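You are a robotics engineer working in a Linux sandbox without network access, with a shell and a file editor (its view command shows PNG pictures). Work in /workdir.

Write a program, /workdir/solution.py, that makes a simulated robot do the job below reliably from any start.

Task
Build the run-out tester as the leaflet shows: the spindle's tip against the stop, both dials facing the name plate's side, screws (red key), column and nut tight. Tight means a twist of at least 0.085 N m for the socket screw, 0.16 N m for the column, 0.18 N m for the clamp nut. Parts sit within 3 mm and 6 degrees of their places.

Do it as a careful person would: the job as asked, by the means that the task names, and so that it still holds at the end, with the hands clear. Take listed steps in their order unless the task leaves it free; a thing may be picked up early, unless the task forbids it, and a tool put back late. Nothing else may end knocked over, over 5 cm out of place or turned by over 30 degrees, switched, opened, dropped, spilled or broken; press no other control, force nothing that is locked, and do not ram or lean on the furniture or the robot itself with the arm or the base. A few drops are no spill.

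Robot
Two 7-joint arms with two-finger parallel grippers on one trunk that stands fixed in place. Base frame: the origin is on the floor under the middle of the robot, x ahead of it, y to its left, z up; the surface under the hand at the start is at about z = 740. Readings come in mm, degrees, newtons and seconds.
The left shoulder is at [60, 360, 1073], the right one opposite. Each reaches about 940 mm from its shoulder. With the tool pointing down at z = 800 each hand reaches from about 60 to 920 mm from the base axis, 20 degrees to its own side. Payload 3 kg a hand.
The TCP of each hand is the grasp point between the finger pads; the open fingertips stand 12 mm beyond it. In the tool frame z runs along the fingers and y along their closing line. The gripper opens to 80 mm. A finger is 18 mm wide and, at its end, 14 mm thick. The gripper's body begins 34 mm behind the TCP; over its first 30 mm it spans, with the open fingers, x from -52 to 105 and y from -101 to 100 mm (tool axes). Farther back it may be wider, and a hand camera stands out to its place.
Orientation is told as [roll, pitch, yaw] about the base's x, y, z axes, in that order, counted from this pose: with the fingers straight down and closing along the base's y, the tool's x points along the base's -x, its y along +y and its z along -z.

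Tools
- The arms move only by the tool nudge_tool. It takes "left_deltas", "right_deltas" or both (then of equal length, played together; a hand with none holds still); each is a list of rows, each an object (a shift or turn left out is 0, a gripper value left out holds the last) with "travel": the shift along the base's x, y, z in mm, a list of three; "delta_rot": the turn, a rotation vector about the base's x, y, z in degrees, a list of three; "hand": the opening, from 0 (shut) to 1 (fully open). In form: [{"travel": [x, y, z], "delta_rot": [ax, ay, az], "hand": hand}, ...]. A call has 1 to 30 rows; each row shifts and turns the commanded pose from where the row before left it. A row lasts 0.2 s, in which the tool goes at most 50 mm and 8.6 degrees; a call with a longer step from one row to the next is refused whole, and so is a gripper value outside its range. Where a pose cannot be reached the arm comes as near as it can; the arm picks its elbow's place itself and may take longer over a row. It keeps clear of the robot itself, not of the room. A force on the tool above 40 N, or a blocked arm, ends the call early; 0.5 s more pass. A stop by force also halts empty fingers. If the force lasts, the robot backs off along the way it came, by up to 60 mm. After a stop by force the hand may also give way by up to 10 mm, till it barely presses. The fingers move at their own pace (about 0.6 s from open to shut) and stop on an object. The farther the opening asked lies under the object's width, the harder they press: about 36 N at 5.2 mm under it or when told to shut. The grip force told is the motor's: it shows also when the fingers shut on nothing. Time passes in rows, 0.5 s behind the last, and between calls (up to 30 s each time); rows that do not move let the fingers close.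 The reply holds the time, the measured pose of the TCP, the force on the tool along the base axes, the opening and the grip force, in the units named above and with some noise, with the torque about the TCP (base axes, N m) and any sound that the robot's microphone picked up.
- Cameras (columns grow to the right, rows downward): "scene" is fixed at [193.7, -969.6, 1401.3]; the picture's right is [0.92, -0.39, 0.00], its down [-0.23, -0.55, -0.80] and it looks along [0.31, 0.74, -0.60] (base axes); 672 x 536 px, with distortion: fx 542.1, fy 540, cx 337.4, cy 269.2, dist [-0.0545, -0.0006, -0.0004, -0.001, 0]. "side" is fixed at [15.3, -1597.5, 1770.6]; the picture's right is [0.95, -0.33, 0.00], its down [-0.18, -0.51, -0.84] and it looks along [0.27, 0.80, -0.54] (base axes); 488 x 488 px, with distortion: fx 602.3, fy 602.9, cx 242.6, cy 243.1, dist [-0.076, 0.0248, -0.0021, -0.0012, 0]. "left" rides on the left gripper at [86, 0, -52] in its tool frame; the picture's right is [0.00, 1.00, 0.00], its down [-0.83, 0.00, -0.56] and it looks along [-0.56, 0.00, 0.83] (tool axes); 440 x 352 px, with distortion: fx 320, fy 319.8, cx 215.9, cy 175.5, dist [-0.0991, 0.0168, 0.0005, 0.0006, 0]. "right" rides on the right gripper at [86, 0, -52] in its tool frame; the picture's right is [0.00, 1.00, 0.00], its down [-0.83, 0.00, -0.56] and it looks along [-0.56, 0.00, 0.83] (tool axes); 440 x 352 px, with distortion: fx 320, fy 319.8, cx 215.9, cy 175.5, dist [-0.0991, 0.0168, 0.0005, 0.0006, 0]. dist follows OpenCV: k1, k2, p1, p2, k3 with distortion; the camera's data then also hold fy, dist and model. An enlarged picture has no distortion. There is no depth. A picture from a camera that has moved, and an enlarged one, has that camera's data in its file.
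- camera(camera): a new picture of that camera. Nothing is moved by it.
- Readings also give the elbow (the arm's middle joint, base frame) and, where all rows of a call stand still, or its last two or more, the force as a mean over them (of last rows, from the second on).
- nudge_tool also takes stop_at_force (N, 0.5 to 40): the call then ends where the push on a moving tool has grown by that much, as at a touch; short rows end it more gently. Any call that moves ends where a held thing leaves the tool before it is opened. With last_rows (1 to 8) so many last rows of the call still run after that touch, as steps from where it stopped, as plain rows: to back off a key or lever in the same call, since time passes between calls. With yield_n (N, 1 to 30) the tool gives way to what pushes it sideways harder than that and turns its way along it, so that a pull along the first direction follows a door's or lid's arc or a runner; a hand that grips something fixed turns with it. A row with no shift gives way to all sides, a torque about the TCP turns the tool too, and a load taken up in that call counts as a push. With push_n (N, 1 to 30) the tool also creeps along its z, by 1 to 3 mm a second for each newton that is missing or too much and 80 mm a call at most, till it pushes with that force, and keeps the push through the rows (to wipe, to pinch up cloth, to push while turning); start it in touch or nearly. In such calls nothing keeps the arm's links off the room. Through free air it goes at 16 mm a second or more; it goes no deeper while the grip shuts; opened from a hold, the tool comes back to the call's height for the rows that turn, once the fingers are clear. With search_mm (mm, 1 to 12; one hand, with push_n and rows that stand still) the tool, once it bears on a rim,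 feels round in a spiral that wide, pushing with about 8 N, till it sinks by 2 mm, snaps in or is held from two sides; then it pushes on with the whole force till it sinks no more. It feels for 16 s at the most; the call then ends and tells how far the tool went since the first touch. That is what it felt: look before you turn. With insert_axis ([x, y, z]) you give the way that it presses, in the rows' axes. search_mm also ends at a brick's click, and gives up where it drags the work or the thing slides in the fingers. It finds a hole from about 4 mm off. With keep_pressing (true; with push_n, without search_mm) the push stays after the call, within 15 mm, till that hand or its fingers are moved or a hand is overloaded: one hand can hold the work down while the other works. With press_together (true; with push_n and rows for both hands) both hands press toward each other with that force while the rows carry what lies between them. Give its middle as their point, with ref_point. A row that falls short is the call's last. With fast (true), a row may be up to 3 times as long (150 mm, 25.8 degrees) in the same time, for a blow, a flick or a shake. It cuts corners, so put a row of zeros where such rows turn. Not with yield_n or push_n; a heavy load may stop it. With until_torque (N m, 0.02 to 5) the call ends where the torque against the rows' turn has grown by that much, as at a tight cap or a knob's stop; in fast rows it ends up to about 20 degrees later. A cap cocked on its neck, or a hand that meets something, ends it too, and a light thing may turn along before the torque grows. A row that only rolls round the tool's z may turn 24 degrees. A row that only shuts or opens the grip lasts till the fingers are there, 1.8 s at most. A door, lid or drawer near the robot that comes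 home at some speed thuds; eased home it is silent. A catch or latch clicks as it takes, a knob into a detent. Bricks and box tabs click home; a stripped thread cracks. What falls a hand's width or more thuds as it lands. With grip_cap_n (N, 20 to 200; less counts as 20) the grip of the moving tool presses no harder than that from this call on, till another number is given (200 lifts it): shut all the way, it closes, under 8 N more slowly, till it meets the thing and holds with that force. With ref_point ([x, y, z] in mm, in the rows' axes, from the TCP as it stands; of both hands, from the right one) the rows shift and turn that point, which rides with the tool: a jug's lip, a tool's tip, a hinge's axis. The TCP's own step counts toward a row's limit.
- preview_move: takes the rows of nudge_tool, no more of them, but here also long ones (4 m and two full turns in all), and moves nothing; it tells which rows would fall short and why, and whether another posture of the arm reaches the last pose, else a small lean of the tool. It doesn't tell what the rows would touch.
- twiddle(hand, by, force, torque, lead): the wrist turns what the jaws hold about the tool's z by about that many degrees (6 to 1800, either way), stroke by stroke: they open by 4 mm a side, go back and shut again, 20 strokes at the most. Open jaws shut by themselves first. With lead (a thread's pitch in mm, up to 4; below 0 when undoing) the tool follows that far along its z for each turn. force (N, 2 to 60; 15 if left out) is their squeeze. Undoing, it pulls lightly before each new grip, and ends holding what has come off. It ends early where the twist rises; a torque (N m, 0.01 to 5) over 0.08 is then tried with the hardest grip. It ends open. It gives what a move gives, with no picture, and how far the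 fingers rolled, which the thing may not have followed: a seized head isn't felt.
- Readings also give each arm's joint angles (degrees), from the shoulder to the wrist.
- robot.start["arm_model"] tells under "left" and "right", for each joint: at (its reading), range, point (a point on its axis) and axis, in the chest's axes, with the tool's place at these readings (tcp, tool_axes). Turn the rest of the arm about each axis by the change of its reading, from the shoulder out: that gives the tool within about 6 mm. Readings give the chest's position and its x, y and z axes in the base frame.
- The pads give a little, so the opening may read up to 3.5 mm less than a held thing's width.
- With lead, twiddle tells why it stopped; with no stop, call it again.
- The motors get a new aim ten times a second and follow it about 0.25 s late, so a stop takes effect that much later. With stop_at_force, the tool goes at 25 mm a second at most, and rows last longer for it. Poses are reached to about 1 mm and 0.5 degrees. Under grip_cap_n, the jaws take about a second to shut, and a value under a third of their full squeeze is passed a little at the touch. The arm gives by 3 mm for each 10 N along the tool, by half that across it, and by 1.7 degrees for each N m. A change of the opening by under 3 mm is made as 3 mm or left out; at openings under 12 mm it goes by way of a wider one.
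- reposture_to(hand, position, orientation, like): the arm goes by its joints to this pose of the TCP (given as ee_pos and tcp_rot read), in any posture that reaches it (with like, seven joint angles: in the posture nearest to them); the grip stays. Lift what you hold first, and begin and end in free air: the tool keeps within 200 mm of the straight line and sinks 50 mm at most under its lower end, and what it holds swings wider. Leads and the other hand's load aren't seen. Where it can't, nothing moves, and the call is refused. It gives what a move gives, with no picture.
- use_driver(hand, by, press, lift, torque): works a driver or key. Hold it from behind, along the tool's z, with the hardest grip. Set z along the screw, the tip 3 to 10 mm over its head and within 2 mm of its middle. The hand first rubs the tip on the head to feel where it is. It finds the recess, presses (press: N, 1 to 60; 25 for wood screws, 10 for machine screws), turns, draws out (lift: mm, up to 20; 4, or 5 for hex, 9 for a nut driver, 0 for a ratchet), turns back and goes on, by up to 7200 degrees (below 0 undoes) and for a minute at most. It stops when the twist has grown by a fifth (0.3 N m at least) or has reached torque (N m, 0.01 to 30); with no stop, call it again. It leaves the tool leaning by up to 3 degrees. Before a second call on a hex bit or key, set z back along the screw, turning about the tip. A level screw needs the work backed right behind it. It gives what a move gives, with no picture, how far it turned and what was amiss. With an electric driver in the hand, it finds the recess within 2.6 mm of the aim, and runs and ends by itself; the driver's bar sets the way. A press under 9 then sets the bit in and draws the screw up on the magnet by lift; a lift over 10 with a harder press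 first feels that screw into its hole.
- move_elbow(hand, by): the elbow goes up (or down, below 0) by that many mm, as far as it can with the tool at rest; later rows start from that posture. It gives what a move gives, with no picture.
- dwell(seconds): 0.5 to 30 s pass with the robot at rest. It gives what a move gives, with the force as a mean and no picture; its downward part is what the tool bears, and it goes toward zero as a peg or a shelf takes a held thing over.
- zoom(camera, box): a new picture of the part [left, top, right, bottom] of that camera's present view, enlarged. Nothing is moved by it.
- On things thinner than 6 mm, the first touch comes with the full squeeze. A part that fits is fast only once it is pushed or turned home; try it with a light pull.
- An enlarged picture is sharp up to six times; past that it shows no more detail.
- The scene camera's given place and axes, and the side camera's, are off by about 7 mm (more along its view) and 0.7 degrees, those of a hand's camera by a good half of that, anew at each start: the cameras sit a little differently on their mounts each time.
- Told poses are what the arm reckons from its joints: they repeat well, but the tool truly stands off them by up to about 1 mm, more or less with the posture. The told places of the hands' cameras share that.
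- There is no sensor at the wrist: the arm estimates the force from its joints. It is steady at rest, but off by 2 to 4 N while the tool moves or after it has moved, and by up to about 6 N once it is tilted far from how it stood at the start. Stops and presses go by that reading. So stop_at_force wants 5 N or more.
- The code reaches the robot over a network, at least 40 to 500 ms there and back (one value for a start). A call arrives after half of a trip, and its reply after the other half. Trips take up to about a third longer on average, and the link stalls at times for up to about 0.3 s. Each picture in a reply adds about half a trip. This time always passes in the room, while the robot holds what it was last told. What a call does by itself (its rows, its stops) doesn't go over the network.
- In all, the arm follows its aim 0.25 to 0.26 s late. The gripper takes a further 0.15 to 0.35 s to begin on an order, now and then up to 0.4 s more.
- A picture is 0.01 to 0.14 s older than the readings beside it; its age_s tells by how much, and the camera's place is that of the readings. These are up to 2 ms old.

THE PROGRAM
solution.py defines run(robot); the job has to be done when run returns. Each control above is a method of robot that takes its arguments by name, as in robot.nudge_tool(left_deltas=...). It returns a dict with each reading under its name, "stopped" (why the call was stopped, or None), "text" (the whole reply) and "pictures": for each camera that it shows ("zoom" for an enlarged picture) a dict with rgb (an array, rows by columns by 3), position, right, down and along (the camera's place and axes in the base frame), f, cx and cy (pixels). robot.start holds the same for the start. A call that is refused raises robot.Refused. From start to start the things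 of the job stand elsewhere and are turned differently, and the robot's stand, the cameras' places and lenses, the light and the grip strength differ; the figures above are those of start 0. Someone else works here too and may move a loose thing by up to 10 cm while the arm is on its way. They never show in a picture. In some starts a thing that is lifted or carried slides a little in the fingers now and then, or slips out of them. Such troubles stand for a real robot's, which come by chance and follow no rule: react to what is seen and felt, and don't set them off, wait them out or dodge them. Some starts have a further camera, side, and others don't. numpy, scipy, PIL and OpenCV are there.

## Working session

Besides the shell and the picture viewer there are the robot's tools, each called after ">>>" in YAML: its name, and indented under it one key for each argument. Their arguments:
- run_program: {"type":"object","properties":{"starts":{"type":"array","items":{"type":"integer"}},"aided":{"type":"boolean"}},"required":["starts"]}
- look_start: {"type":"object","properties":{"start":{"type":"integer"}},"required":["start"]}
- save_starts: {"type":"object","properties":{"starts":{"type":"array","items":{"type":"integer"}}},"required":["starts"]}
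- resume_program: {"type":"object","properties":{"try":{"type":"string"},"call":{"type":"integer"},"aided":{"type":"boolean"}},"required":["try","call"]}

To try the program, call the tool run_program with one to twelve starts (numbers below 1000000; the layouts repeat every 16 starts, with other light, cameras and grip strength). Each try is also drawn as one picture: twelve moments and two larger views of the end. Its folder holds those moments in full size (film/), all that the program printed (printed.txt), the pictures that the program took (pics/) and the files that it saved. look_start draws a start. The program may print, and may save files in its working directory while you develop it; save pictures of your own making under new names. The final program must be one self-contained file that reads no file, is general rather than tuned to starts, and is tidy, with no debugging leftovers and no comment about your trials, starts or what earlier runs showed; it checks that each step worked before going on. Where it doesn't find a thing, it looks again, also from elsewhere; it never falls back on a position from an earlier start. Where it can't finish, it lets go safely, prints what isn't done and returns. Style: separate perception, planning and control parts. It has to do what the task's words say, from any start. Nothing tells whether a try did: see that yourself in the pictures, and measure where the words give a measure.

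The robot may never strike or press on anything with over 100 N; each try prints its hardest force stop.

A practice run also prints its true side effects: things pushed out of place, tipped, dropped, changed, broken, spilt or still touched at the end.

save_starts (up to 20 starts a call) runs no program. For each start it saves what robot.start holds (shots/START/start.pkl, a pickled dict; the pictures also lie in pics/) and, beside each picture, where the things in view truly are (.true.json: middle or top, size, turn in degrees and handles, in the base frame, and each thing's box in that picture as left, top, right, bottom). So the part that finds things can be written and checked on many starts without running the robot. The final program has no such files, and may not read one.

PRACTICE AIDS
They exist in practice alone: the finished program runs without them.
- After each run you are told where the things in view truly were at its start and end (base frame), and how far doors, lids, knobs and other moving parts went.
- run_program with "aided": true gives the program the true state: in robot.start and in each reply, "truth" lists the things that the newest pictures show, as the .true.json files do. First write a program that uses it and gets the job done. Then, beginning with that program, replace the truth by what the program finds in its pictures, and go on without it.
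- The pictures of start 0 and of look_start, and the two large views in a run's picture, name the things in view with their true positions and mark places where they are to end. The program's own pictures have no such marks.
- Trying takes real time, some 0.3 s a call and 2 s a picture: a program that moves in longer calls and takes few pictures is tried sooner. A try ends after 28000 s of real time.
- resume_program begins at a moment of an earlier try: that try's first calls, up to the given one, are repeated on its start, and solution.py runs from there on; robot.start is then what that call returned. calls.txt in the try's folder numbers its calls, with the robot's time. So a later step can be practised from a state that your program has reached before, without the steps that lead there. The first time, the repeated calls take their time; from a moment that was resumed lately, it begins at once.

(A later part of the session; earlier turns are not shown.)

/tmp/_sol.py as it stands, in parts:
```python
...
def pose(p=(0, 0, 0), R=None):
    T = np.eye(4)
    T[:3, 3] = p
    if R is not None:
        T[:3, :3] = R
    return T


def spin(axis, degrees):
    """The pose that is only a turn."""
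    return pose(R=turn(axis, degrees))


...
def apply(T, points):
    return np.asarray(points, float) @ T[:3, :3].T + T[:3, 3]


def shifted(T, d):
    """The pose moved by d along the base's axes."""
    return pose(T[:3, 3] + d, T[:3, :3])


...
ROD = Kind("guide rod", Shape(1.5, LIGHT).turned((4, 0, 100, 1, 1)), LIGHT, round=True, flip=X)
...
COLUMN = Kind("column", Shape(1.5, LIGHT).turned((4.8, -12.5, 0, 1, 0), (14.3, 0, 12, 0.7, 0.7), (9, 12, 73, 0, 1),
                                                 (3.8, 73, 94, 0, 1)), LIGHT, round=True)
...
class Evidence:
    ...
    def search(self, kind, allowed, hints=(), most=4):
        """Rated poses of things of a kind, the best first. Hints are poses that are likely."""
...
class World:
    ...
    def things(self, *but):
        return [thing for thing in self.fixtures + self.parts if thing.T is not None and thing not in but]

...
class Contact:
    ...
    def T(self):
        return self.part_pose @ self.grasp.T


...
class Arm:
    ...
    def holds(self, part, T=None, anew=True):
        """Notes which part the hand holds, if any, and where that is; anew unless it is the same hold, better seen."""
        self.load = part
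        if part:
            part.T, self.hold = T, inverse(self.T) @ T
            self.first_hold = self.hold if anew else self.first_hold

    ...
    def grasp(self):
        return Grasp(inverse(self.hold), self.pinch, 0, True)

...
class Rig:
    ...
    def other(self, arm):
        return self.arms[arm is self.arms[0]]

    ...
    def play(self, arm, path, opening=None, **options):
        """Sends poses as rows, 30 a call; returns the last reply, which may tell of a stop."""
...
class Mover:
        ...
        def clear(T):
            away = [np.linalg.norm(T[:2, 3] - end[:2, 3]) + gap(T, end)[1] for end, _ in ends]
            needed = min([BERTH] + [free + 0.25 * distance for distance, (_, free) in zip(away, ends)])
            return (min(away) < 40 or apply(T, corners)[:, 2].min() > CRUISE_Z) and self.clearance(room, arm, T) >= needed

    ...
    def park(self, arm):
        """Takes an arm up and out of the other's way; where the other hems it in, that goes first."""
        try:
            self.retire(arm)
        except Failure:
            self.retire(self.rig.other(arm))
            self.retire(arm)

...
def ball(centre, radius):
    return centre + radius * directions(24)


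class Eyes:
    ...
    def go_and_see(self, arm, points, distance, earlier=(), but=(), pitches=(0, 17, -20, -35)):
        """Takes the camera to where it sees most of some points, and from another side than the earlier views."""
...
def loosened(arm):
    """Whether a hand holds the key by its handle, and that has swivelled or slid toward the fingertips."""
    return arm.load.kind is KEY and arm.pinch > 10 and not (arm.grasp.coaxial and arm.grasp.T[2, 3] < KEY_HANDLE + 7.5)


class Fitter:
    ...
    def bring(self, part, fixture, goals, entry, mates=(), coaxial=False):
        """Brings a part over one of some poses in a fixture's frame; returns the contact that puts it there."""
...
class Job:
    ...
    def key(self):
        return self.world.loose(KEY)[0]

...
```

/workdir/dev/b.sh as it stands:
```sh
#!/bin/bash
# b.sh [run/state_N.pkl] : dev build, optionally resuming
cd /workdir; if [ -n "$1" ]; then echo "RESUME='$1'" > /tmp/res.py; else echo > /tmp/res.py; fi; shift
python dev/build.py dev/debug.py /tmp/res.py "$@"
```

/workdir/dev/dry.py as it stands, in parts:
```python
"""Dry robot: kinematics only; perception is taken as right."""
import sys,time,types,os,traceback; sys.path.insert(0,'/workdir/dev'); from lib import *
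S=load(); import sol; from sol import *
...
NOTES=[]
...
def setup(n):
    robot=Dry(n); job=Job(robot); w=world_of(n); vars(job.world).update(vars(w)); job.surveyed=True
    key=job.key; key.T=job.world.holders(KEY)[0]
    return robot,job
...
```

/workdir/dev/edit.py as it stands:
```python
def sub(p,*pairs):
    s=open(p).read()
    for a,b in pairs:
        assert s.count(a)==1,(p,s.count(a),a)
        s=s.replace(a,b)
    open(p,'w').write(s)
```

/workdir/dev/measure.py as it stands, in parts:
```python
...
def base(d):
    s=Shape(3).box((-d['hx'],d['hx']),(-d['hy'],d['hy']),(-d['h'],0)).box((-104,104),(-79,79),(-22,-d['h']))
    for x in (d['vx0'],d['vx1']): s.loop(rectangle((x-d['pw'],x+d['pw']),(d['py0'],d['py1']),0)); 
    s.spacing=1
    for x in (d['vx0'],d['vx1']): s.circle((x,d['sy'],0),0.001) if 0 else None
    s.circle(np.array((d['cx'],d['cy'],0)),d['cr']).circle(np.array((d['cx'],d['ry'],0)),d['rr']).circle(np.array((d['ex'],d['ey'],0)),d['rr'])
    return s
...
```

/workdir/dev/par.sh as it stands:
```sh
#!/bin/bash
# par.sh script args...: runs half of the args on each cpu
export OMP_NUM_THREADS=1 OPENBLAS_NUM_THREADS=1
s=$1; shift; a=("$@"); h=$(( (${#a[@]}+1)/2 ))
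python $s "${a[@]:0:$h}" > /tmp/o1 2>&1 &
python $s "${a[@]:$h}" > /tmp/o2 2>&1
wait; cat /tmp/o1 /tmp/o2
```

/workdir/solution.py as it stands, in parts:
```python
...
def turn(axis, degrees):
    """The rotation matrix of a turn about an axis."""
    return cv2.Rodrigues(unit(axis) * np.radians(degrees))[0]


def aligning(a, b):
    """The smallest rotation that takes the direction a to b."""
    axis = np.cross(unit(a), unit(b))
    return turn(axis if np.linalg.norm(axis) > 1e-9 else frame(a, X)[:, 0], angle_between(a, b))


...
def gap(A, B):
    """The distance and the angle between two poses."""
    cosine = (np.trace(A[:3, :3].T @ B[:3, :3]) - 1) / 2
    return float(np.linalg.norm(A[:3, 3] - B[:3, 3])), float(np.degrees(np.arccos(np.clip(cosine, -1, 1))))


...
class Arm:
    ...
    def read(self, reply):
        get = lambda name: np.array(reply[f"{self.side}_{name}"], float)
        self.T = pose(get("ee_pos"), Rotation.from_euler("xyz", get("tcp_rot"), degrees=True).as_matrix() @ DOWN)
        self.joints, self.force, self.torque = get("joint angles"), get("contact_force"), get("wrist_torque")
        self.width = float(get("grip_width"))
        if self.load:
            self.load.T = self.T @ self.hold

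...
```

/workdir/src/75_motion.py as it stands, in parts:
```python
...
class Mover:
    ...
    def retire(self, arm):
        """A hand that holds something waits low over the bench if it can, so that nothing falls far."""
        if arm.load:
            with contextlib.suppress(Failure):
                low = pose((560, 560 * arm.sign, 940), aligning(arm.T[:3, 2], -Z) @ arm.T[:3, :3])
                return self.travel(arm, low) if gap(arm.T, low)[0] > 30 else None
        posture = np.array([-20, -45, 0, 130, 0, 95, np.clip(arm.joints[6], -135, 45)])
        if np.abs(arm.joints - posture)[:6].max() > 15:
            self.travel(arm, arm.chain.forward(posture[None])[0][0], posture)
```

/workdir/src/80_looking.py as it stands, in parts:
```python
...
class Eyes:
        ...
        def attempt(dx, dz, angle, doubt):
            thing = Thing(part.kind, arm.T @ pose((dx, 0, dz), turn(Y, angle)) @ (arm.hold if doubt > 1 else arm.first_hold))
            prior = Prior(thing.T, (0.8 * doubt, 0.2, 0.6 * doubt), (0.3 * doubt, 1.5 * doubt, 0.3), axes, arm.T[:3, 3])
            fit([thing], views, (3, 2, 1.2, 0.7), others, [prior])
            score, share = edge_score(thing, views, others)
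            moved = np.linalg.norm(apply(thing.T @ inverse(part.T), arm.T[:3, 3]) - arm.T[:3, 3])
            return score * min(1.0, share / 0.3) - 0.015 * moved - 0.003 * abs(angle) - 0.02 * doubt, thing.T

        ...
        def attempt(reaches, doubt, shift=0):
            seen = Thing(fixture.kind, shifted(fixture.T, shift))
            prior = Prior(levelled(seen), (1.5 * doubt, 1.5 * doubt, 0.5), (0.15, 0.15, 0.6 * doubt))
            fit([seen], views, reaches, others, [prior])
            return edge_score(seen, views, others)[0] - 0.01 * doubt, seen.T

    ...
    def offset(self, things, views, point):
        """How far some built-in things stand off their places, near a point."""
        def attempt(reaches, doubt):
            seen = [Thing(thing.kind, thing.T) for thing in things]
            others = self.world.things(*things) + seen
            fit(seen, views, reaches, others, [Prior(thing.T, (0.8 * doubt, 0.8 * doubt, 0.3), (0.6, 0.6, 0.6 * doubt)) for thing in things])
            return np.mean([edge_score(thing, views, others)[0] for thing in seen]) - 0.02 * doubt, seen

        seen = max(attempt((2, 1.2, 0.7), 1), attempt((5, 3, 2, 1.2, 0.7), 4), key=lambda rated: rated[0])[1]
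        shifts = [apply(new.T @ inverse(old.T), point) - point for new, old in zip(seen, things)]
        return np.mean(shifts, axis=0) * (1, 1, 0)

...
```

```bash
cd /workdir && python - <<'EOF'
import sys; sys.path.insert(0,'/workdir/dev')
from edit import sub
sub('src/80_looking.py',
('''        """How far some built-in things stand off their places, near a point."""''','''        """How far some built-in things stand off their places, near a point. The column and the rod have little play."""'''),
('''        seen = max(attempt((2, 1.2, 0.7), 1), attempt((5, 3, 2, 1.2, 0.7), 4), key=lambda rated: rated[0])[1]
''','''        rated = [attempt((2, 1.2, 0.7), 1)] + ([] if things[0].kind is COLUMN else [attempt((5, 3, 2, 1.2, 0.7), 4)])
        seen = max(rated, key=lambda entry: entry[0])[1]
'''),
("things[0].kind is COLUMN","things[0].kind in (COLUMN, ROD)"))
EOF
grep -n "offset" runs/03[5-8]_*/log.txt runs/04[01]_*/log.txt | python -c "
import sys,re
for l in sys.stdin:
    m=re.search(r'offset \[(.*?)\]',l)
    if m:
        v=[float(x) for x in m[1].split()]
        if (v[0]**2+v[1]**2)**.5>5: print(l.strip())
"; cat dev/dry.py
```

```text
runs/038_start84/log.txt:1050:[1098 t1602 c130] offset [-9.03  2.73 -0.  ]
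runs/038_start84/log.txt:1182:[1239 t1827 c180] offset [-9.51  2.59 -0.  ]
runs/038_start84/log.txt:1238:[1292 t1903 c188] offset [-5.62 -4.37 -0.  ]
runs/038_start84/log.txt:1345:[1393 t2050 c203] offset [-8.54 -4.45 -0.  ]
"""Dry robot: kinematics only; perception is taken as right."""
import sys,time,types,os,traceback; sys.path.insert(0,'/workdir/dev'); from lib import *
S=load(); import sol; from sol import *
KINDS={k.name:k for k in PARTS+(BASE,VEE_BOARD,GAUGE_BOARD,LEAFLET)}
VERB=int(os.environ.get('V',0))
class Dry:
    class Refused(Exception): pass
    def __init__(s,n):
        s.start=dict(survey(n)['start']); 
        if 'pictures' not in s.start or 'left' not in s.start['pictures']: s.start['pictures']={}
        s.arms=None; s.t=0; s.calls=0; s.pics=0; s.repost=0; s.bad=[]
        for side in SIDES:
            T=pose(s.start[side+'_ee_pos'],DOWN); s.start['pictures'][side]=dict(position=apply(T,CAMERA_IN_TOOL[:3,3]))
        s.a={side:Arm(side,s.start) for side in SIDES}; s.meet=None
    def reply(s,stopped=None,text=''):
        r=dict(stopped=stopped,text=text,t=s.t); s.calls+=1
        for side,a in s.a.items():
            r.update({side+'_ee_pos':a.T[:3,3],side+'_tcp_rot':Rotation.from_matrix(a.T[:3,:3]@DOWN).as_euler('xyz',degrees=True),side+'_joint angles':a.joints,side+'_contact_force':[0,0,0],side+'_wrist_torque':[0,0,0],side+'_grip_width':a.width,side+'_mean force':[0,0,0]})
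        return r
    def nudge_tool(s,ref_point=None,**k):
        side='left' if 'left_deltas' in k else 'right'; a=s.a[side]
        assert len(k[side+'_deltas'])<=30
        if 'until_torque' in k and getattr(s,'free',999)==0: return s.reply('torque')
        for row in k[side+'_deltas']:
            rv=np.array(row.get('delta_rot',[0,0,0.])); assert np.linalg.norm(row.get('travel',0))<=50.001 and (np.linalg.norm(rv)<=(25.8 if k.get('fast') else 8.6) or np.linalg.norm(np.cross(rv,a.T[:3,2]))<.3 and np.linalg.norm(rv)<=24),row
            a.T=pose(a.T[:3,3]+row.get('travel',0),Rotation.from_rotvec(rv,degrees=True).as_matrix()@a.T[:3,:3]); s.t+=.2
            (a.joints,),(left,)=a.chain.follow(a.joints[None],a.T,5)
            if left>3: s.bad.append(f'short {left:.0f}')
            if 'hand' in row: a.width=80*row['hand'] or s.meet or 0.
        s.t+=.8
        if 'until_torque' in k:
            s.free=getattr(s,'free',999)-sum(np.linalg.norm(r['delta_rot']) for r in k[side+'_deltas'])
            if s.free<0: s.free=0; return s.reply('torque')
        return s.reply()
    def move_elbow(s,hand,by):
        a=s.a[hand]; a.joints=a.chain.follow(a.chain.follow(a.joints[None],a.T,12,ease=1.0)[0],a.T)[0][0]; s.t+=2; return s.reply()
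    def use_driver(s,**k): s.t+=100; return s.reply('the twist has grown')
    def preview_move(s,**k): s.calls+=1; return dict(text='every row is in reach')
    def reposture_to(s,hand,position,orientation,like):
        a=s.a[hand]; p0=a.T[:3,3]; a.T=pose(position,Rotation.from_euler('xyz',orientation,degrees=True).as_matrix()@DOWN); q=a.chain.follow(np.array([like]),a.T,8)[0][0]; s.t+=.9+max(np.abs(q-a.joints).max()/40,np.linalg.norm(p0-position)/300); a.joints=q; s.repost+=1; return s.reply()
def world_of(n):
    th=[Thing(KINDS[k] if isinstance(k,str) else Kind('rag',Shape(8,SOFT).solid(k),SOFT),T) for k,T in pickle.load(open(f'/workdir/data/world{n}.pkl','rb'))['things']]
    w=World(); k=len(w.parts); w.base,w.boards,w.scenery,w.parts=th[0],th[1:3],th[3:-k],th[-k:]
    for p in w.parts:
        if p.T is not None: w.set_down(p)
    return w
def _view(s,arm,points=None): s.rig.robot.pics+=1; return types.SimpleNamespace(eye=apply(arm.T,CAMERA_IN_TOOL[:3,3]))
def _confirm(s,part,point=None):
    arm=s.arm_for(part.centre); vs=[]
    for _ in range(2): s.go_and_see(arm,apply(part.T,some(part.shape.spots[0],40)),210+.4*part.shape.radius,vs,(part,)); vs.append(s.view(arm))
    s.world.set_down(part); part.score=1; return True
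Eyes.view=_view; Eyes.confirm=_confirm; Eyes.sight=lambda s,a,p:None; Eyes.in_hand=lambda s,a,v=None:None; Eyes.refit=lambda s,f,v,**k:None; Eyes.track=lambda s,v:None
Eyes.offset=lambda s,t,v,p:0*Z
_ci=Handler.close_in
def ci(s,part,c,T): s.rig.robot.meet=c.grasp.width; return _ci(s,part,c,T)
Handler.close_in=ci
def d(c): return f"{c.arm.side[0]} w{c.grasp.width:.0f} o{c.opening:.0f} lean{angle_between(c.T[:3,2],-Z):.0f} c{c.cost:.1f}"
def pl(p): return 'None' if p is None else f"{p.cost:.1f} {d(p.take)} | {d(p.put)}"+(f" HO lean{angle_between(p.give.T[:3,2],-Z):.0f}" if p.give else '')
NOTES=[]
def wrap(cls,name,after):
    f=getattr(cls,name)
    def g(s,*a,**k):
        t=time.time(); r=f(s,*a,**k); after(r,time.time()-t,*a); return r
    setattr(cls,name,g)
wrap(Planner,'plan',lambda r,t,part,*a: (VERB or r is None or r.cost>float(os.environ.get('C',6))) and NOTES.append(f'plan {part.kind.name} tilt{angle_between(part.T[:3,2],Z):.0f} {t:.0f}s '+pl(r)))
wrap(Planner,'aside',lambda r,t,part,*a: NOTES.append(f'aside {part.kind.name} {t:.0f}s '+pl(r)+(' rough' if r and r.take.grasp.rough else '')))
wrap(Planner,'pass_on',lambda r,t,*a: NOTES.append('pass_on '+pl(r)))

def _ho(s,arm,seat):
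    h=seat.thread.length if not getattr(seat,'seen',0) and seat.by_hand else 0; seat.seen=1; seat.part.T=s.world.base.T@shifted(seat.T,h*Z); s.rig.robot.free=h/seat.thread.pitch*360; s.rig.robot.meet=seat.thread.width; return h
Eyes.height_over=_ho; Eyes.shows=lambda s,p,v,l:True
def _sock(s,arm,near): e=apply(arm.T,CAMERA_IN_TOOL[:3,3]); s.rig.robot.pics+=1; return (e,near-e),7
Eyes.socket=_sock
def _feel(s,arm,socket): s.rig.robot.free=2000
Tightener.feel_tip=_feel
_fa=Fitter.fingers_at
def fa(s,p): s.rig.robot.meet=0; return _fa(s,p)
Fitter.fingers_at=fa
wrap(Planner,'steadied_strokes',lambda r,t,*a: NOTES.append(f'steady {t:.0f}s '+(f'{r.arm.side} {r.span} {r.helper.arm.side} lean{angle_between(r.helper.T[:3,2],-Z):.0f} c{r.helper.cost:.1f} camz{r.helper.T[2,0]:.1f}' if r else 'NONE')))
wrap(Tightener,'turn_down',lambda r,t,seat,p: (VERB or p.span<75) and NOTES.append(f'strokes {seat.kind.name} {p.arm.side} {p.span}'))
def setup(n):
    robot=Dry(n); job=Job(robot); w=world_of(n); vars(job.world).update(vars(w)); job.surveyed=True
    key=job.key; key.T=job.world.holders(KEY)[0]
    return robot,job
if __name__=='__main__':
  for n in map(int,sys.argv[1:]):
    robot,job=setup(n); t0=time.time(); print('== layout',n,flush=True); w=job.world; fails=Counter()
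    for words,action,args in iter(lambda: next(job.open_steps(),None),None):
        try:
            if words.startswith('put in') and all(p.T is None for p in w.loose(args[0].kind)): fails[action,args]=9; raise Failure('missing')
            action(*args)
        except Failure as e:
            NOTES.append(f'FAIL {words}: {e} @'+'>'.join(x.name for x in traceback.extract_tb(e.__traceback__)[2:] if x.name not in ('g','ci')))
            fails[action,args]+=1
            if sum(fails.values())>5: print(NOTES[-1],'GIVE UP'); break
            if fails[action,args]<3: job.recover(args,fails[action,args]%2==0)
            else:
                for a in job.rig.arms: a.holds(None)
                if words.startswith('put in'): p=w.loose(args[0].kind)[0]; p.T=w.base.T@args[0].loose; job.note(args[0],p)
                elif args: args[0].finished=True
                else: job.key_out=False; job.key.T=w.holders(KEY)[0]; job.inspected|=words.startswith('check')
        for x in NOTES+robot.bad[:1]: print('  ',x,flush=True)
        NOTES.clear(); robot.bad.clear()
    job.withdraw()
    print(f'   sim {robot.t:.0f}s calls {robot.calls} pics {robot.pics} repost {robot.repost} cpu {time.time()-t0:.0f}',flush=True)
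```

```bash
cd /workdir && C=12 timeout 570 dev/par.sh dev/dry.py $(seq 0 15) > /tmp/dry.txt; grep -i "fail\|could\|not done\|error\|Trace" /tmp/dry.txt; grep -c "sim " /tmp/dry.txt
```

```text
16
```

```bash
cd /workdir && cat > /tmp/t9.py <<'EOF'
import sys; sys.path.insert(0,'/workdir/dev')
from dry import *
for n in map(int,sys.argv[1:]):
    robot,job=setup(n); w=job.world; key=job.key; out=[]
    head=pose((-50,-51,16.4+6))
    arm=job.fitter.bring(key,w.base,[head@spin(Z,y) for y in range(0,360,30)],0,coaxial=True).arm
    job.mover.park(arm); out.append(arm.T[:3,3].round()); t=robot.t; job.mover.park(arm); out.append(robot.t-t)
    o=job.rig.other(arm); job.eyes.go_and_see(o,ball(apply(w.base.T,head[:3,3]),10),215)
    arm.holds(key,shifted(key.T,-6.5*Z)); out.append(loosened(arm)); t=robot.t
    arm=job.fitter.bring(key,w.base,[head@spin(Z,y) for y in range(0,360,30)],0,coaxial=True).arm
    out+=[round(robot.t-t),arm.grasp.T[:3,3].round()]
    arm.holds(key,arm.T@spin(Y,19)@arm.hold); out.append(loosened(arm)); t=robot.t
    arm=job.fitter.bring(key,w.base,[head@spin(Z,y) for y in range(0,360,30)],0,coaxial=True).arm
    out+=[round(robot.t-t),arm.grasp.T[:3,3].round()]
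    print(n,*out,NOTES,robot.bad[:1],flush=True); NOTES.clear()
EOF
C=12 dev/par.sh /tmp/t9.py $(seq 0 15) 2>&1 | cut -c1-260
```

```text
0 [560. 560. 940.] 0.0 True 43 [ -0.   0. 107.] True 41 [ -0.   0. 107.] [] []
1 [ 560. -560.  940.] 0.0 True 52 [ -0.   0. 107.] True 49 [ -0.   0. 107.] [] []
2 [ 560. -560.  940.] 0.0 True 53 [ -0.   0. 107.] True 51 [ -0.   0. 107.] [] []
3 [ 560. -560.  940.] 0.0 True 52 [ -0.  -0. 108.] True 51 [ -0.  -0. 108.] [] []
4 [560. 560. 940.] 0.0 True 40 [ -0.   0. 107.] True 42 [ -0.   0. 107.] [] []
5 [ 560. -560.  940.] 0.0 True 51 [ -0.   0. 107.] True 46 [ -0.   0. 107.] [] []
6 [560. 560. 940.] 0.0 True 43 [  0.   0. 107.] True 40 [  0.   0. 107.] [] []
7 [560. 560. 940.] 0.0 True 35 [ -0.  -0. 108.] True 34 [ -0.  -0. 108.] [] []
8 [ 340.  462. 1263.] 2.2440488711529305 True 37 [  0.   0. 108.] True 37 [  0.   0. 108.] [] []
9 [560. 560. 940.] 0.0 True 41 [ -0.   0. 107.] True 41 [ -0.   0. 107.] [] []
10 [ 560. -560.  940.] 0.0 True 49 [ -0.  -0. 107.] True 47 [ -0.  -0. 107.] [] []
11 [ 560. -560.  940.] 0.0 True 52 [ -0.  -0. 107.] True 49 [ -0.  -0. 107.] [] []
12 [560. 560. 940.] 0.0 True 41 [  0.   0. 108.] True 77 [  0.   0. 108.] ['pass_on None'] []
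13 [ 560. -560.  940.] 0.0 True 54 [  0.  -0. 107.] True 51 [  0.  -0. 107.] [] []
14 [560. 560. 940.] 0.0 True 39 [ -0.  -0. 107.] True 39 [ -0.  -0. 107.] [] []
15 [ 340.  462. 1263.] 2.2433196718049935 True 41 [ -0.   0. 107.] True 41 [ -0.   0. 107.] [] []
```

```bash
cd /workdir && python - <<'EOF'
import sys; sys.path.insert(0,'/workdir/dev')
from edit import sub
sub('src/75_motion.py',('''        if arm.load:
            with contextlib.suppress(Failure):
                low = pose((560, 560 * arm.sign, 940), aligning(arm.T[:3, 2], -Z) @ arm.T[:3, :3])
''','''        for x, yaw in itertools.product((560, 460), (0, 60, -60)) if arm.load else ():
            with contextlib.suppress(Failure):
                low = pose((x, 560 * arm.sign, 940), turn(Z, yaw) @ aligning(arm.T[:3, 2], -Z) @ arm.T[:3, :3])
'''),("if gap(arm.T, low)[0] > 30 else None","if gap(arm.T, low)[0] > 110 else None"))
EOF
C=12 dev/par.sh /tmp/t9.py 8 15 0 1 2>&1 | cut -c1-260; dev/b.sh "" && cp -r src /tmp/src_042 && python -c "import ast;ast.parse(open('solution.py').read())"
```

```text
8 [560. 560. 940.] 0.0 True 38 [  0.   0. 108.] True 37 [  0.   0. 108.] [] []
15 [560. 560. 940.] 0.0 True 42 [ -0.   0. 107.] True 41 [ -0.   0. 107.] [] []
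0 [560. 560. 940.] 0.0 True 43 [ -0.   0. 107.] True 41 [ -0.   0. 107.] [] []
1 [ 560. -560.  940.] 0.0 True 52 [ -0.   0. 107.] True 49 [ -0.   0. 107.] [] []
3722 lines
```

>>> run_program:
  starts: [103,105,106,107,108,110,112,113,116,117]

```text
start 103: the program ran to its end; ended at 2121 s after 1286 calls; force stops 2, the hardest at 103 N; side effects: tee key on the floor; picture: runs/042_start103/film.png
truly, at the start (base frame, mm): tester base middle [579.0, 47.0, 751.0], turned -95.0 degrees; vee block middle [465.0, 305.0, 767.0], turned 2.0 degrees; vee block middle [530.0, 408.0, 767.0], turned -58.0 degrees; end stop middle [639.0, 333.0, 782.0], turned -93.0 degrees; guide rod middle [636.0, 273.0, 800.0], turned -93.0 degrees; test spindle middle [725.0, 354.0, 770.0], turned 43.0 degrees; height sleeve middle [456.0, -370.0, 775.0], turned -82.0 degrees; gauge arm middle [524.0, -193.0, 766.0], turned 178.0 degrees; thrust washer middle [657.0, -258.0, 754.0], turned 22.0 degrees; dial indicator middle [500.0, -321.0, 759.0], turned 31.0 degrees; dial indicator middle [532.0, -370.0, 759.0], turned -39.0 degrees; socket screw middle [653.0, 485.0, 754.0], turned 127.0 degrees; socket screw middle [588.0, 428.0, 754.0], turned -165.0 degrees; column middle [688.0, -348.0, 761.0], turned 155.0 degrees; clamp nut middle [591.0, -334.0, 760.0], turned 111.0 degrees; red tee key middle [521.0, 279.0, 806.0], turned -93.0 degrees
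truly, at the end (base frame, mm): tester base middle [579.0, 47.0, 751.0], turned -95.0 degrees; vee block middle [542.0, 12.0, 774.0], turned -95.0 degrees; vee block middle [550.0, 99.0, 774.0], turned -95.0 degrees; end stop middle [662.0, 387.0, 782.0], turned -100.0 degrees; guide rod middle [654.0, 330.0, 800.0], turned -105.0 degrees; test spindle middle [749.0, 397.0, 770.0], turned 170.0 degrees; height sleeve middle [456.0, -370.0, 775.0], turned -82.0 degrees; gauge arm middle [524.0, -193.0, 766.0], turned 178.0 degrees; thrust washer middle [657.0, -258.0, 754.0], turned 22.0 degrees; dial indicator middle [500.0, -321.0, 759.0], turned 31.0 degrees; dial indicator middle [532.0, -370.0, 759.0], turned -39.0 degrees; socket screw middle [532.0, 101.0, 762.0], turned 0.0 degrees; socket screw middle [525.0, 13.0, 767.0], turned 62.0 degrees; column middle [689.0, -348.0, 761.0], turned 155.0 degrees; clamp nut middle [591.0, -334.0, 760.0], turned 111.0 degrees
Could not put in the socket screw: the socket screw has slipped out.
Could not put in the socket screw: the socket screw has slipped out.
Could not tighten the socket screw: the key has slid in the fingers.
Could not tighten the socket screw: the key has slipped out.
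Could not tighten the socket screw: the screw's socket is not to be seen.
Could not tighten the socket screw: the key has slipped out.
Could not tighten the socket screw: the key has slid in the fingers.
Could not tighten the socket screw: the key has slipped out.
Could not tighten the socket screw: the right arm did not arrive (None).
Could not tighten the socket screw: the key is not where it was.
Could not tighten the socket screw: the key was missed.
Could not tighten the socket screw: the key was missed.
Could not tighten the socket screw: the key was missed.
Could not tighten the socket screw: the key has slid in the fingers.
Could not tighten the socket screw: the key was not found.
Not done: tighten the socket screw; put the key back; put in the guide rod; put in the end stop; put in the spindle; push the spindle against the stop; put in the column; tighten the column; put in the sleeve; put in the gauge arm; put in the washer; put in the clamp nut; tighten the clamp nut; put in the dial; put in the dial; check the finished tester.

start 105: the program ran to its end; ended at 1500 s after 955 calls; force stops 0; side effects: none; picture: runs/042_start105/film.png
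truly, at the start (base frame, mm): tester base middle [510.0, 56.0, 751.0], turned -12.0 degrees; vee block middle [491.0, 501.0, 767.0], turned -177.0 degrees; vee block middle [421.0, 398.0, 767.0], turned 89.0 degrees; end stop middle [566.0, 343.0, 782.0], turned -89.0 degrees; guide rod middle [567.0, 283.0, 800.0], turned -89.0 degrees; test spindle middle [650.0, 370.0, 770.0], turned 44.0 degrees; height sleeve middle [380.0, -379.0, 775.0], turned 48.0 degrees; gauge arm middle [402.0, -196.0, 766.0], turned 179.0 degrees; thrust washer middle [414.0, -281.0, 754.0], turned 109.0 degrees; dial indicator middle [649.0, -205.0, 759.0], turned 16.0 degrees; dial indicator middle [525.0, -130.0, 759.0], turned -80.0 degrees; socket screw middle [502.0, 413.0, 754.0], turned -88.0 degrees; socket screw middle [500.0, 376.0, 754.0], turned 178.0 degrees; column middle [471.0, -305.0, 761.0], turned 103.0 degrees; clamp nut middle [356.0, -319.0, 760.0], turned 91.0 degrees; red tee key middle [452.0, 280.0, 806.0], turned -89.0 degrees
truly, at the end (base frame, mm): tester base middle [508.0, 57.0, 751.0], turned -12.0 degrees; vee block middle [539.0, 17.0, 774.0], turned -11.0 degrees; vee block middle [453.0, 34.0, 774.0], turned -11.0 degrees; end stop middle [433.0, 50.0, 774.0], turned 79.0 degrees; guide rod middle [505.0, 73.0, 798.0], turned -22.0 degrees; test spindle middle [507.0, 35.0, 790.0], turned 79.0 degrees; height sleeve middle [512.0, 106.0, 799.0], turned 79.0 degrees; gauge arm middle [506.0, 74.0, 830.0], turned -12.0 degrees; thrust washer middle [513.0, 106.0, 840.0], turned 95.0 degrees; dial indicator middle [521.0, 32.0, 842.0], turned -12.0 degrees; dial indicator middle [476.0, 41.0, 842.0], turned -14.0 degrees; socket screw middle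 [535.0, 0.0, 762.0], turned -165.0 degrees; socket screw middle [449.0, 17.0, 762.0], turned -167.0 degrees; column middle [512.0, 105.0, 803.0], turned -143.0 degrees; clamp nut middle [512.0, 105.0, 854.0], turned 109.0 degrees
The run-out tester is built.

start 106: the program ran to its end; ended at 1671 s after 1041 calls; force stops 0; side effects: none; picture: runs/042_start106/film.png
truly, at the start (base frame, mm): tester base middle [437.0, -49.0, 751.0], turned -146.0 degrees; vee block middle [367.0, 374.0, 767.0], turned -74.0 degrees; vee block middle [578.0, 308.0, 763.0], turned 78.0 degrees; end stop middle [432.0, 248.0, 782.0], turned -87.0 degrees; guide rod middle [435.0, 188.0, 800.0], turned -87.0 degrees; test spindle middle [516.0, 278.0, 770.0], turned 109.0 degrees; height sleeve middle [274.0, -370.0, 775.0], turned -44.0 degrees; gauge arm middle [317.0, -289.0, 766.0], turned 176.0 degrees; thrust washer middle [421.0, -479.0, 754.0], turned 44.0 degrees; dial indicator middle [273.0, -154.0, 749.0], turned 149.0 degrees; dial indicator middle [457.0, -392.0, 764.0], turned 18.0 degrees; socket screw middle [446.0, 387.0, 754.0], turned 31.0 degrees; socket screw middle [350.0, 289.0, 754.0], turned -115.0 degrees; column middle [476.0, -426.0, 761.0], turned 17.0 degrees; clamp nut middle [360.0, -397.0, 760.0], turned -57.0 degrees; run-out tester leaflet middle [737.0, -355.0, 873.0], turned -91.0 degrees
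truly, at the end (base frame, mm): tester base middle [436.0, -47.0, 751.0], turned -146.0 degrees; vee block middle [459.0, 8.0, 774.0], turned -146.0 degrees; vee block middle [386.0, -41.0, 774.0], turned -145.0 degrees; end stop middle [484.0, 11.0, 774.0], turned 129.0 degrees; guide rod middle [449.0, -56.0, 798.0], turned -44.0 degrees; test spindle middle [422.0, -31.0, 790.0], turned -56.0 degrees; height sleeve middle [468.0, -84.0, 799.0], turned 81.0 degrees; gauge arm middle [449.0, -58.0, 830.0], turned -144.0 degrees; thrust washer middle [468.0, -84.0, 840.0], turned -101.0 degrees; dial indicator middle [408.0, -40.0, 842.0], turned -146.0 degrees; dial indicator middle [445.0, -14.0, 842.0], turned -145.0 degrees; socket screw middle [376.0, -27.0, 762.0], turned 66.0 degrees; socket screw middle [449.0, 23.0, 762.0], turned 50.0 degrees; column middle [468.0, -84.0, 803.0], turned -39.0 degrees; clamp nut middle [468.0, -84.0, 854.0], turned 179.0 degrees
Could not put in the vee block: the vee block has slipped out.
The run-out tester is built.

start 107: the program ran to its end; ended at 1718 s after 1050 calls; force stops 1, the hardest at 40 N; side effects: none; picture: runs/042_start107/film.png
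truly, at the start (base frame, mm): tester base middle [444.0, 46.0, 751.0], turned -163.0 degrees; vee block middle [261.0, 524.0, 747.0], turned -32.0 degrees; vee block middle [396.0, 515.0, 762.0], turned 175.0 degrees; end stop middle [434.0, 333.0, 782.0], turned -89.0 degrees; guide rod middle [435.0, 273.0, 800.0], turned -89.0 degrees; test spindle middle [519.0, 359.0, 770.0], turned 43.0 degrees; height sleeve middle [486.0, -388.0, 754.0], turned -1.0 degrees; gauge arm middle [314.0, -164.0, 766.0], turned 179.0 degrees; thrust washer middle [508.0, -97.0, 754.0], turned 103.0 degrees; dial indicator middle [478.0, -297.0, 759.0], turned 177.0 degrees; dial indicator middle [257.0, -389.0, 749.0], turned -113.0 degrees; socket screw middle [455.0, 422.0, 754.0], turned 131.0 degrees; socket screw middle [370.0, 384.0, 754.0], turned 114.0 degrees; column middle [391.0, -332.0, 761.0], turned 20.0 degrees; clamp nut middle [368.0, -270.0, 760.0], turned 158.0 degrees; gauge board middle [405.0, -220.0, 768.0], turned -91.0 degrees
truly, at the end (base frame, mm): tester base middle [444.0, 45.0, 751.0], turned -163.0 degrees; vee block middle [483.0, 92.0, 774.0], turned -163.0 degrees; vee block middle [398.0, 67.0, 774.0], turned -163.0 degrees; end stop middle [508.0, 87.0, 774.0], turned -27.0 degrees; guide rod middle [454.0, 33.0, 798.0], turned -130.0 degrees; test spindle middle [435.0, 66.0, 790.0], turned -74.0 degrees; height sleeve middle [463.0, 1.0, 799.0], turned 107.0 degrees; gauge arm middle [455.0, 32.0, 830.0], turned -165.0 degrees; thrust washer middle [463.0, 0.0, 840.0], turned 118.0 degrees; dial indicator middle [467.0, 75.0, 842.0], turned -163.0 degrees; dial indicator middle [423.0, 63.0, 842.0], turned -164.0 degrees; socket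 screw middle [393.0, 83.0, 762.0], turned 79.0 degrees; socket screw middle [477.0, 108.0, 762.0], turned 47.0 degrees; column middle [464.0, 1.0, 803.0], turned -22.0 degrees; clamp nut middle [464.0, 1.0, 854.0], turned 45.0 degrees
Could not put in the column: the column was missed.
Could not put in the column: the column was missed.
The run-out tester is built.

start 108: the program ran to its end; ended at 2398 s after 1408 calls; force stops 2, the hardest at 50 N; side effects: none; picture: runs/042_start108/film.png
truly, at the start (base frame, mm): tester base middle [449.0, 22.0, 751.0], turned -12.0 degrees; vee block middle [621.0, 354.0, 763.0], turned 53.0 degrees; vee block middle [542.0, 437.0, 767.0], turned -69.0 degrees; end stop middle [478.0, 277.0, 782.0], turned -87.0 degrees; guide rod middle [481.0, 217.0, 800.0], turned -87.0 degrees; test spindle middle [561.0, 307.0, 770.0], turned 37.0 degrees; height sleeve middle [485.0, -115.0, 754.0], turned 3.0 degrees; gauge arm middle [354.0, -225.0, 766.0], turned 179.0 degrees; thrust washer middle [513.0, -243.0, 754.0], turned 43.0 degrees; dial indicator middle [595.0, -327.0, 759.0], turned -16.0 degrees; dial indicator middle [593.0, -152.0, 763.0], turned -107.0 degrees; socket screw middle [527.0, 397.0, 754.0], turned -20.0 degrees; socket screw middle [502.0, 350.0, 754.0], turned 159.0 degrees; column middle [404.0, -479.0, 751.0], turned -58.0 degrees; clamp nut middle [389.0, -351.0, 760.0], turned 13.0 degrees; red tee key middle [366.0, 211.0, 806.0], turned -87.0 degrees
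truly, at the end (base frame, mm): tester base middle [448.0, 23.0, 751.0], turned -11.0 degrees; vee block middle [393.0, 0.0, 774.0], turned -12.0 degrees; vee block middle [479.0, -18.0, 774.0], turned -11.0 degrees; end stop middle [373.0, 16.0, 774.0], turned -94.0 degrees; guide rod middle [447.0, 38.0, 798.0], turned -68.0 degrees; test spindle middle [447.0, 1.0, 790.0], turned -102.0 degrees; height sleeve middle [452.0, 71.0, 799.0], turned -173.0 degrees; gauge arm middle [448.0, 39.0, 830.0], turned -8.0 degrees; thrust washer middle [452.0, 71.0, 840.0], turned 126.0 degrees; dial indicator middle [466.0, -2.0, 842.0], turned -12.0 degrees; dial indicator middle [421.0, 4.0, 842.0], turned -11.0 degrees; socket screw middle [389.0, -17.0, 762.0], turned -168.0 degrees; socket screw middle [476.0, -35.0, 762.0], turned -175.0 degrees; column middle [452.0, 71.0, 803.0], turned -41.0 degrees; clamp nut middle [452.0, 71.0, 854.0], turned 119.0 degrees
Could not put in the vee block: the vee block has slipped out.
Could not put in the vee block: the vee block did not go in.
Could not tighten the socket screw: the key has slid in the fingers.
Could not put in the dial: the dial did not go in.
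Could not check the finished tester: a part has left its place.
The run-out tester is built.

start 110: the program ran to its end; ended at 2211 s after 1242 calls; force stops 0; side effects: none; picture: runs/042_start110/film.png
truly, at the start (base frame, mm): tester base middle [528.0, 27.0, 751.0], turned -69.0 degrees; vee block middle [372.0, 422.0, 767.0], turned -110.0 degrees; vee block middle [505.0, 475.0, 762.0], turned -180.0 degrees; end stop middle [549.0, 294.0, 782.0], turned -88.0 degrees; guide rod middle [551.0, 235.0, 800.0], turned -88.0 degrees; test spindle middle [633.0, 323.0, 770.0], turned 17.0 degrees; height sleeve middle [683.0, -272.0, 775.0], turned -84.0 degrees; gauge arm middle [439.0, -233.0, 766.0], turned 176.0 degrees; thrust washer middle [546.0, -170.0, 754.0], turned -80.0 degrees; dial indicator middle [438.0, -401.0, 759.0], turned 109.0 degrees; dial indicator middle [512.0, -432.0, 756.0], turned -168.0 degrees; socket screw middle [474.0, 441.0, 754.0], turned 37.0 degrees; socket screw middle [527.0, 361.0, 754.0], turned -137.0 degrees; column middle [583.0, -424.0, 761.0], turned 68.0 degrees; clamp nut middle [377.0, -372.0, 760.0], turned 146.0 degrees; red tee key middle [436.0, 230.0, 806.0], turned -88.0 degrees
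truly, at the end (base frame, mm): tester base middle [527.0, 28.0, 751.0], turned -69.0 degrees; vee block middle [478.0, 63.0, 774.0], turned -69.0 degrees; vee block middle [510.0, -19.0, 774.0], turned -69.0 degrees; end stop middle [481.0, 88.0, 774.0], turned -158.0 degrees; guide rod middle [538.0, 39.0, 798.0], turned 54.0 degrees; test spindle middle [508.0, 18.0, 790.0], turned 21.0 degrees; height sleeve middle [570.0, 51.0, 799.0], turned 72.0 degrees; gauge arm middle [540.0, 40.0, 830.0], turned -70.0 degrees; thrust washer middle [571.0, 51.0, 840.0], turned -77.0 degrees; dial indicator middle [496.0, 49.0, 842.0], turned -70.0 degrees; dial indicator middle [512.0, 5.0, 842.0], turned -69.0 degrees; socket screw middle [462.0, 57.0, 762.0], turned 174.0 degrees; socket screw middle [494.0, -26.0, 762.0], turned 127.0 degrees; column middle [570.0, 51.0, 803.0], turned 10.0 degrees; clamp nut middle [570.0, 51.0, 854.0], turned -151.0 degrees
Could not tighten the socket screw: the key has slipped out.
Could not tighten the socket screw: the key has slid in the fingers.
Could not tighten the socket screw: the key has slid in the fingers.
Could not tighten the socket screw: the key did not go in.
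Could not tighten the socket screw: the key has slipped out.
The run-out tester is built.

start 112: the program ran to its end; ended at 1728 s after 1028 calls; force stops 2, the hardest at 40 N; side effects: none; picture: runs/042_start112/film.png
truly, at the start (base frame, mm): tester base middle [395.0, -119.0, 751.0], turned 90.0 degrees; vee block middle [475.0, 267.0, 767.0], turned -101.0 degrees; vee block middle [272.0, 173.0, 767.0], turned 28.0 degrees; end stop middle [441.0, 128.0, 782.0], turned -95.0 degrees; guide rod middle [436.0, 68.0, 800.0], turned -95.0 degrees; test spindle middle [528.0, 146.0, 770.0], turned 172.0 degrees; height sleeve middle [442.0, -300.0, 775.0], turned 127.0 degrees; gauge arm middle [325.0, -364.0, 766.0], turned -179.0 degrees; thrust washer middle [258.0, -363.0, 752.0], turned 160.0 degrees; dial indicator middle [480.0, -353.0, 759.0], turned 11.0 degrees; dial indicator middle [413.0, -548.0, 759.0], turned -137.0 degrees; socket screw middle [375.0, 236.0, 754.0], turned 131.0 degrees; socket screw middle [382.0, 200.0, 754.0], turned 50.0 degrees; column middle [363.0, -467.0, 762.0], turned 143.0 degrees; clamp nut middle [296.0, -497.0, 760.0], turned 92.0 degrees; navy work t-shirt middle [692.0, -47.0, 784.0], its own corners (two of the hem, then the upper outer ends) [[598.0, -56.0, 743.0], [702.0, -29.0, 742.0], [611.0, -176.0, 752.0], [623.0, 12.0, 741.0]], the middle of its top edge [802.0, -80.0, 745.0], 12% lying open
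truly, at the end (base frame, mm): tester base middle [394.0, -118.0, 751.0], turned 90.0 degrees; vee block middle [427.0, -80.0, 774.0], turned 90.0 degrees; vee block middle [427.0, -168.0, 774.0], turned 90.0 degrees; end stop middle [415.0, -191.0, 774.0], turned 172.0 degrees; guide rod middle [379.0, -124.0, 798.0], turned -64.0 degrees; test spindle middle [416.0, -115.0, 790.0], turned -180.0 degrees; height sleeve middle [346.0, -124.0, 799.0], turned 136.0 degrees; gauge arm middle [378.0, -124.0, 830.0], turned 89.0 degrees; thrust washer middle [345.0, -123.0, 840.0], turned -48.0 degrees; dial indicator middle [416.0, -147.0, 842.0], turned 91.0 degrees; dial indicator middle [416.0, -101.0, 842.0], turned 90.0 degrees; socket screw middle [445.0, -80.0, 762.0], turned -63.0 degrees; socket screw middle [444.0, -168.0, 762.0], turned 48.0 degrees; column middle [346.0, -124.0, 803.0], turned -30.0 degrees; clamp nut middle [346.0, -124.0, 854.0], turned -13.0 degrees
Could not put in the washer: the washer did not go in.
Could not put in the washer: the washer did not go in.
The run-out tester is built.

start 113: the program ran to its end; ended at 1805 s after 1130 calls; force stops 0; side effects: none; picture: runs/042_start113/film.png
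truly, at the start (base frame, mm): tester base middle [414.0, 79.0, 751.0], turned -13.0 degrees; vee block middle [263.0, 369.0, 767.0], turned -160.0 degrees; vee block middle [249.0, 464.0, 767.0], turned 17.0 degrees; end stop middle [443.0, 352.0, 782.0], turned -83.0 degrees; guide rod middle [450.0, 293.0, 800.0], turned -83.0 degrees; test spindle middle [524.0, 388.0, 770.0], turned 53.0 degrees; height sleeve middle [457.0, -179.0, 775.0], turned -130.0 degrees; gauge arm middle [330.0, -166.0, 766.0], turned 172.0 degrees; thrust washer middle [370.0, -162.0, 754.0], turned 21.0 degrees; dial indicator middle [558.0, -311.0, 759.0], turned 19.0 degrees; dial indicator middle [382.0, -360.0, 759.0], turned 75.0 degrees; socket screw middle [331.0, 425.0, 754.0], turned -159.0 degrees; socket screw middle [384.0, 391.0, 754.0], turned 97.0 degrees; column middle [457.0, -291.0, 761.0], turned 16.0 degrees; clamp nut middle [301.0, -278.0, 760.0], turned 13.0 degrees; red tee key middle [336.0, 278.0, 806.0], turned -83.0 degrees
truly, at the end (base frame, mm): tester base middle [413.0, 79.0, 751.0], turned -12.0 degrees; vee block middle [357.0, 57.0, 774.0], turned -12.0 degrees; vee block middle [443.0, 39.0, 774.0], turned -12.0 degrees; end stop middle [337.0, 73.0, 774.0], turned 89.0 degrees; guide rod middle [411.0, 94.0, 798.0], turned 66.0 degrees; test spindle middle [411.0, 57.0, 790.0], turned 78.0 degrees; height sleeve middle [418.0, 127.0, 799.0], turned 93.0 degrees; gauge arm middle [411.0, 96.0, 830.0], turned -13.0 degrees; thrust washer middle [418.0, 128.0, 840.0], turned 8.0 degrees; dial indicator middle [379.0, 64.0, 842.0], turned -12.0 degrees; dial indicator middle [424.0, 53.0, 842.0], turned -12.0 degrees; socket screw middle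 [440.0, 21.0, 762.0], turned 40.0 degrees; column middle [418.0, 127.0, 803.0], turned -42.0 degrees; clamp nut middle [418.0, 127.0, 854.0], turned -8.0 degrees
Could not put in the socket screw: the socket screw is not where it was.
Could not put in the socket screw: the socket screw did not go in.
Could not put in the gauge arm: the gauge arm did not go in.
Could not put in the gauge arm: the gauge arm did not go in.
The run-out tester is built.

start 116: the program ran to its end; ended at 2395 s after 1382 calls; force stops 0; side effects: none; picture: runs/042_start116/film.png
truly, at the start (base frame, mm): tester base middle [451.0, 73.0, 751.0], turned 9.0 degrees; vee block middle [308.0, 297.0, 757.0], turned 4.0 degrees; vee block middle [359.0, 392.0, 767.0], turned 3.0 degrees; end stop middle [505.0, 336.0, 782.0], turned -87.0 degrees; guide rod middle [509.0, 277.0, 800.0], turned -87.0 degrees; test spindle middle [589.0, 367.0, 770.0], turned 49.0 degrees; height sleeve middle [528.0, -274.0, 775.0], turned -147.0 degrees; gauge arm middle [399.0, -188.0, 766.0], turned 177.0 degrees; thrust washer middle [494.0, -82.0, 744.0], turned -156.0 degrees; dial indicator middle [285.0, -132.0, 749.0], turned 144.0 degrees; dial indicator middle [667.0, -95.0, 749.0], turned 46.0 degrees; socket screw middle [431.0, 450.0, 754.0], turned 108.0 degrees; socket screw middle [481.0, 410.0, 754.0], turned -137.0 degrees; column middle [407.0, -390.0, 756.0], turned -66.0 degrees; clamp nut middle [341.0, -365.0, 760.0], turned 141.0 degrees; run-out tester leaflet middle [821.0, -229.0, 873.0], turned -103.0 degrees
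truly, at the end (base frame, mm): tester base middle [451.0, 73.0, 751.0], turned 9.0 degrees; vee block middle [406.0, 32.0, 774.0], turned 9.0 degrees; vee block middle [493.0, 45.0, 774.0], turned 9.0 degrees; end stop middle [382.0, 40.0, 774.0], turned 103.0 degrees; guide rod middle [443.0, 86.0, 798.0], turned -92.0 degrees; test spindle middle [457.0, 51.0, 790.0], turned 99.0 degrees; height sleeve middle [438.0, 119.0, 799.0], turned 176.0 degrees; gauge arm middle [442.0, 87.0, 830.0], turned 7.0 degrees; thrust washer middle [438.0, 120.0, 840.0], turned -121.0 degrees; dial indicator middle [470.0, 52.0, 842.0], turned 9.0 degrees; dial indicator middle [423.0, 47.0, 842.0], turned 8.0 degrees; socket screw middle [409.0, 15.0, 762.0], turned -170.0 degrees; socket screw middle [496.0, 28.0, 762.0], turned -148.0 degrees; column middle [437.0, 119.0, 803.0], turned 42.0 degrees; clamp nut middle [437.0, 119.0, 854.0], turned -8.0 degrees
Could not tighten the socket screw: the key has slid in the fingers.
Could not tighten the socket screw: the key has slid in the fingers.
Could not tighten the socket screw: the key has slid in the fingers.
Could not tighten the socket screw: the key has slid in the fingers.
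Could not tighten the socket screw: the key has slid in the fingers.
Could not tighten the socket screw: the key has slid in the fingers.
Could not put in the dial: the dial is not where it was.
Could not put in the dial: the dial was missed.
The run-out tester is built.

start 117: the program ran to its end; ended at 1678 s after 1156 calls; force stops 0; side effects: none; picture: runs/042_start117/film.png
truly, at the start (base frame, mm): tester base middle [425.0, 64.0, 751.0], turned -59.0 degrees; vee block middle [339.0, 422.0, 767.0], turned 3.0 degrees; vee block middle [356.0, 503.0, 767.0], turned -55.0 degrees; end stop middle [471.0, 347.0, 782.0], turned -93.0 degrees; guide rod middle [468.0, 287.0, 800.0], turned -93.0 degrees; test spindle middle [557.0, 367.0, 770.0], turned 39.0 degrees; height sleeve middle [436.0, -410.0, 754.0], turned 4.0 degrees; gauge arm middle [366.0, -178.0, 766.0], turned -180.0 degrees; thrust washer middle [490.0, -106.0, 754.0], turned -95.0 degrees; dial indicator middle [427.0, -274.0, 759.0], turned -21.0 degrees; dial indicator middle [538.0, -350.0, 759.0], turned -155.0 degrees; socket screw middle [524.0, 462.0, 754.0], turned 86.0 degrees; socket screw middle [525.0, 430.0, 754.0], turned 1.0 degrees; column middle [478.0, -311.0, 807.0], turned -90.0 degrees; clamp nut middle [305.0, -379.0, 754.0], turned 123.0 degrees; red tee key middle [353.0, 292.0, 806.0], turned -93.0 degrees
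truly, at the end (base frame, mm): tester base middle [426.0, 63.0, 751.0], turned -59.0 degrees; vee block middle [371.0, 89.0, 774.0], turned -59.0 degrees; vee block middle [417.0, 14.0, 774.0], turned -59.0 degrees; end stop middle [369.0, 114.0, 774.0], turned -160.0 degrees; guide rod middle [435.0, 76.0, 798.0], turned 42.0 degrees; test spindle middle [408.0, 50.0, 790.0], turned 31.0 degrees; height sleeve middle [464.0, 93.0, 799.0], turned 61.0 degrees; gauge arm middle [436.0, 77.0, 830.0], turned -59.0 degrees; thrust washer middle [464.0, 93.0, 840.0], turned -68.0 degrees; dial indicator middle [392.0, 77.0, 842.0], turned -58.0 degrees; dial indicator middle [415.0, 37.0, 842.0], turned -58.0 degrees; socket screw middle [402.0, 5.0, 762.0], turned 157.0 degrees; socket screw middle [356.0, 80.0, 762.0], turned 157.0 degrees; column middle [464.0, 94.0, 803.0], turned 137.0 degrees; clamp nut middle [464.0, 93.0, 854.0], turned -138.0 degrees
Could not tighten the socket screw: the key has slid in the fingers.
Could not tighten the socket screw: the key has slid in the fingers.
Could not put in the end stop: the end stop has slipped out.
The run-out tester is built.
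```

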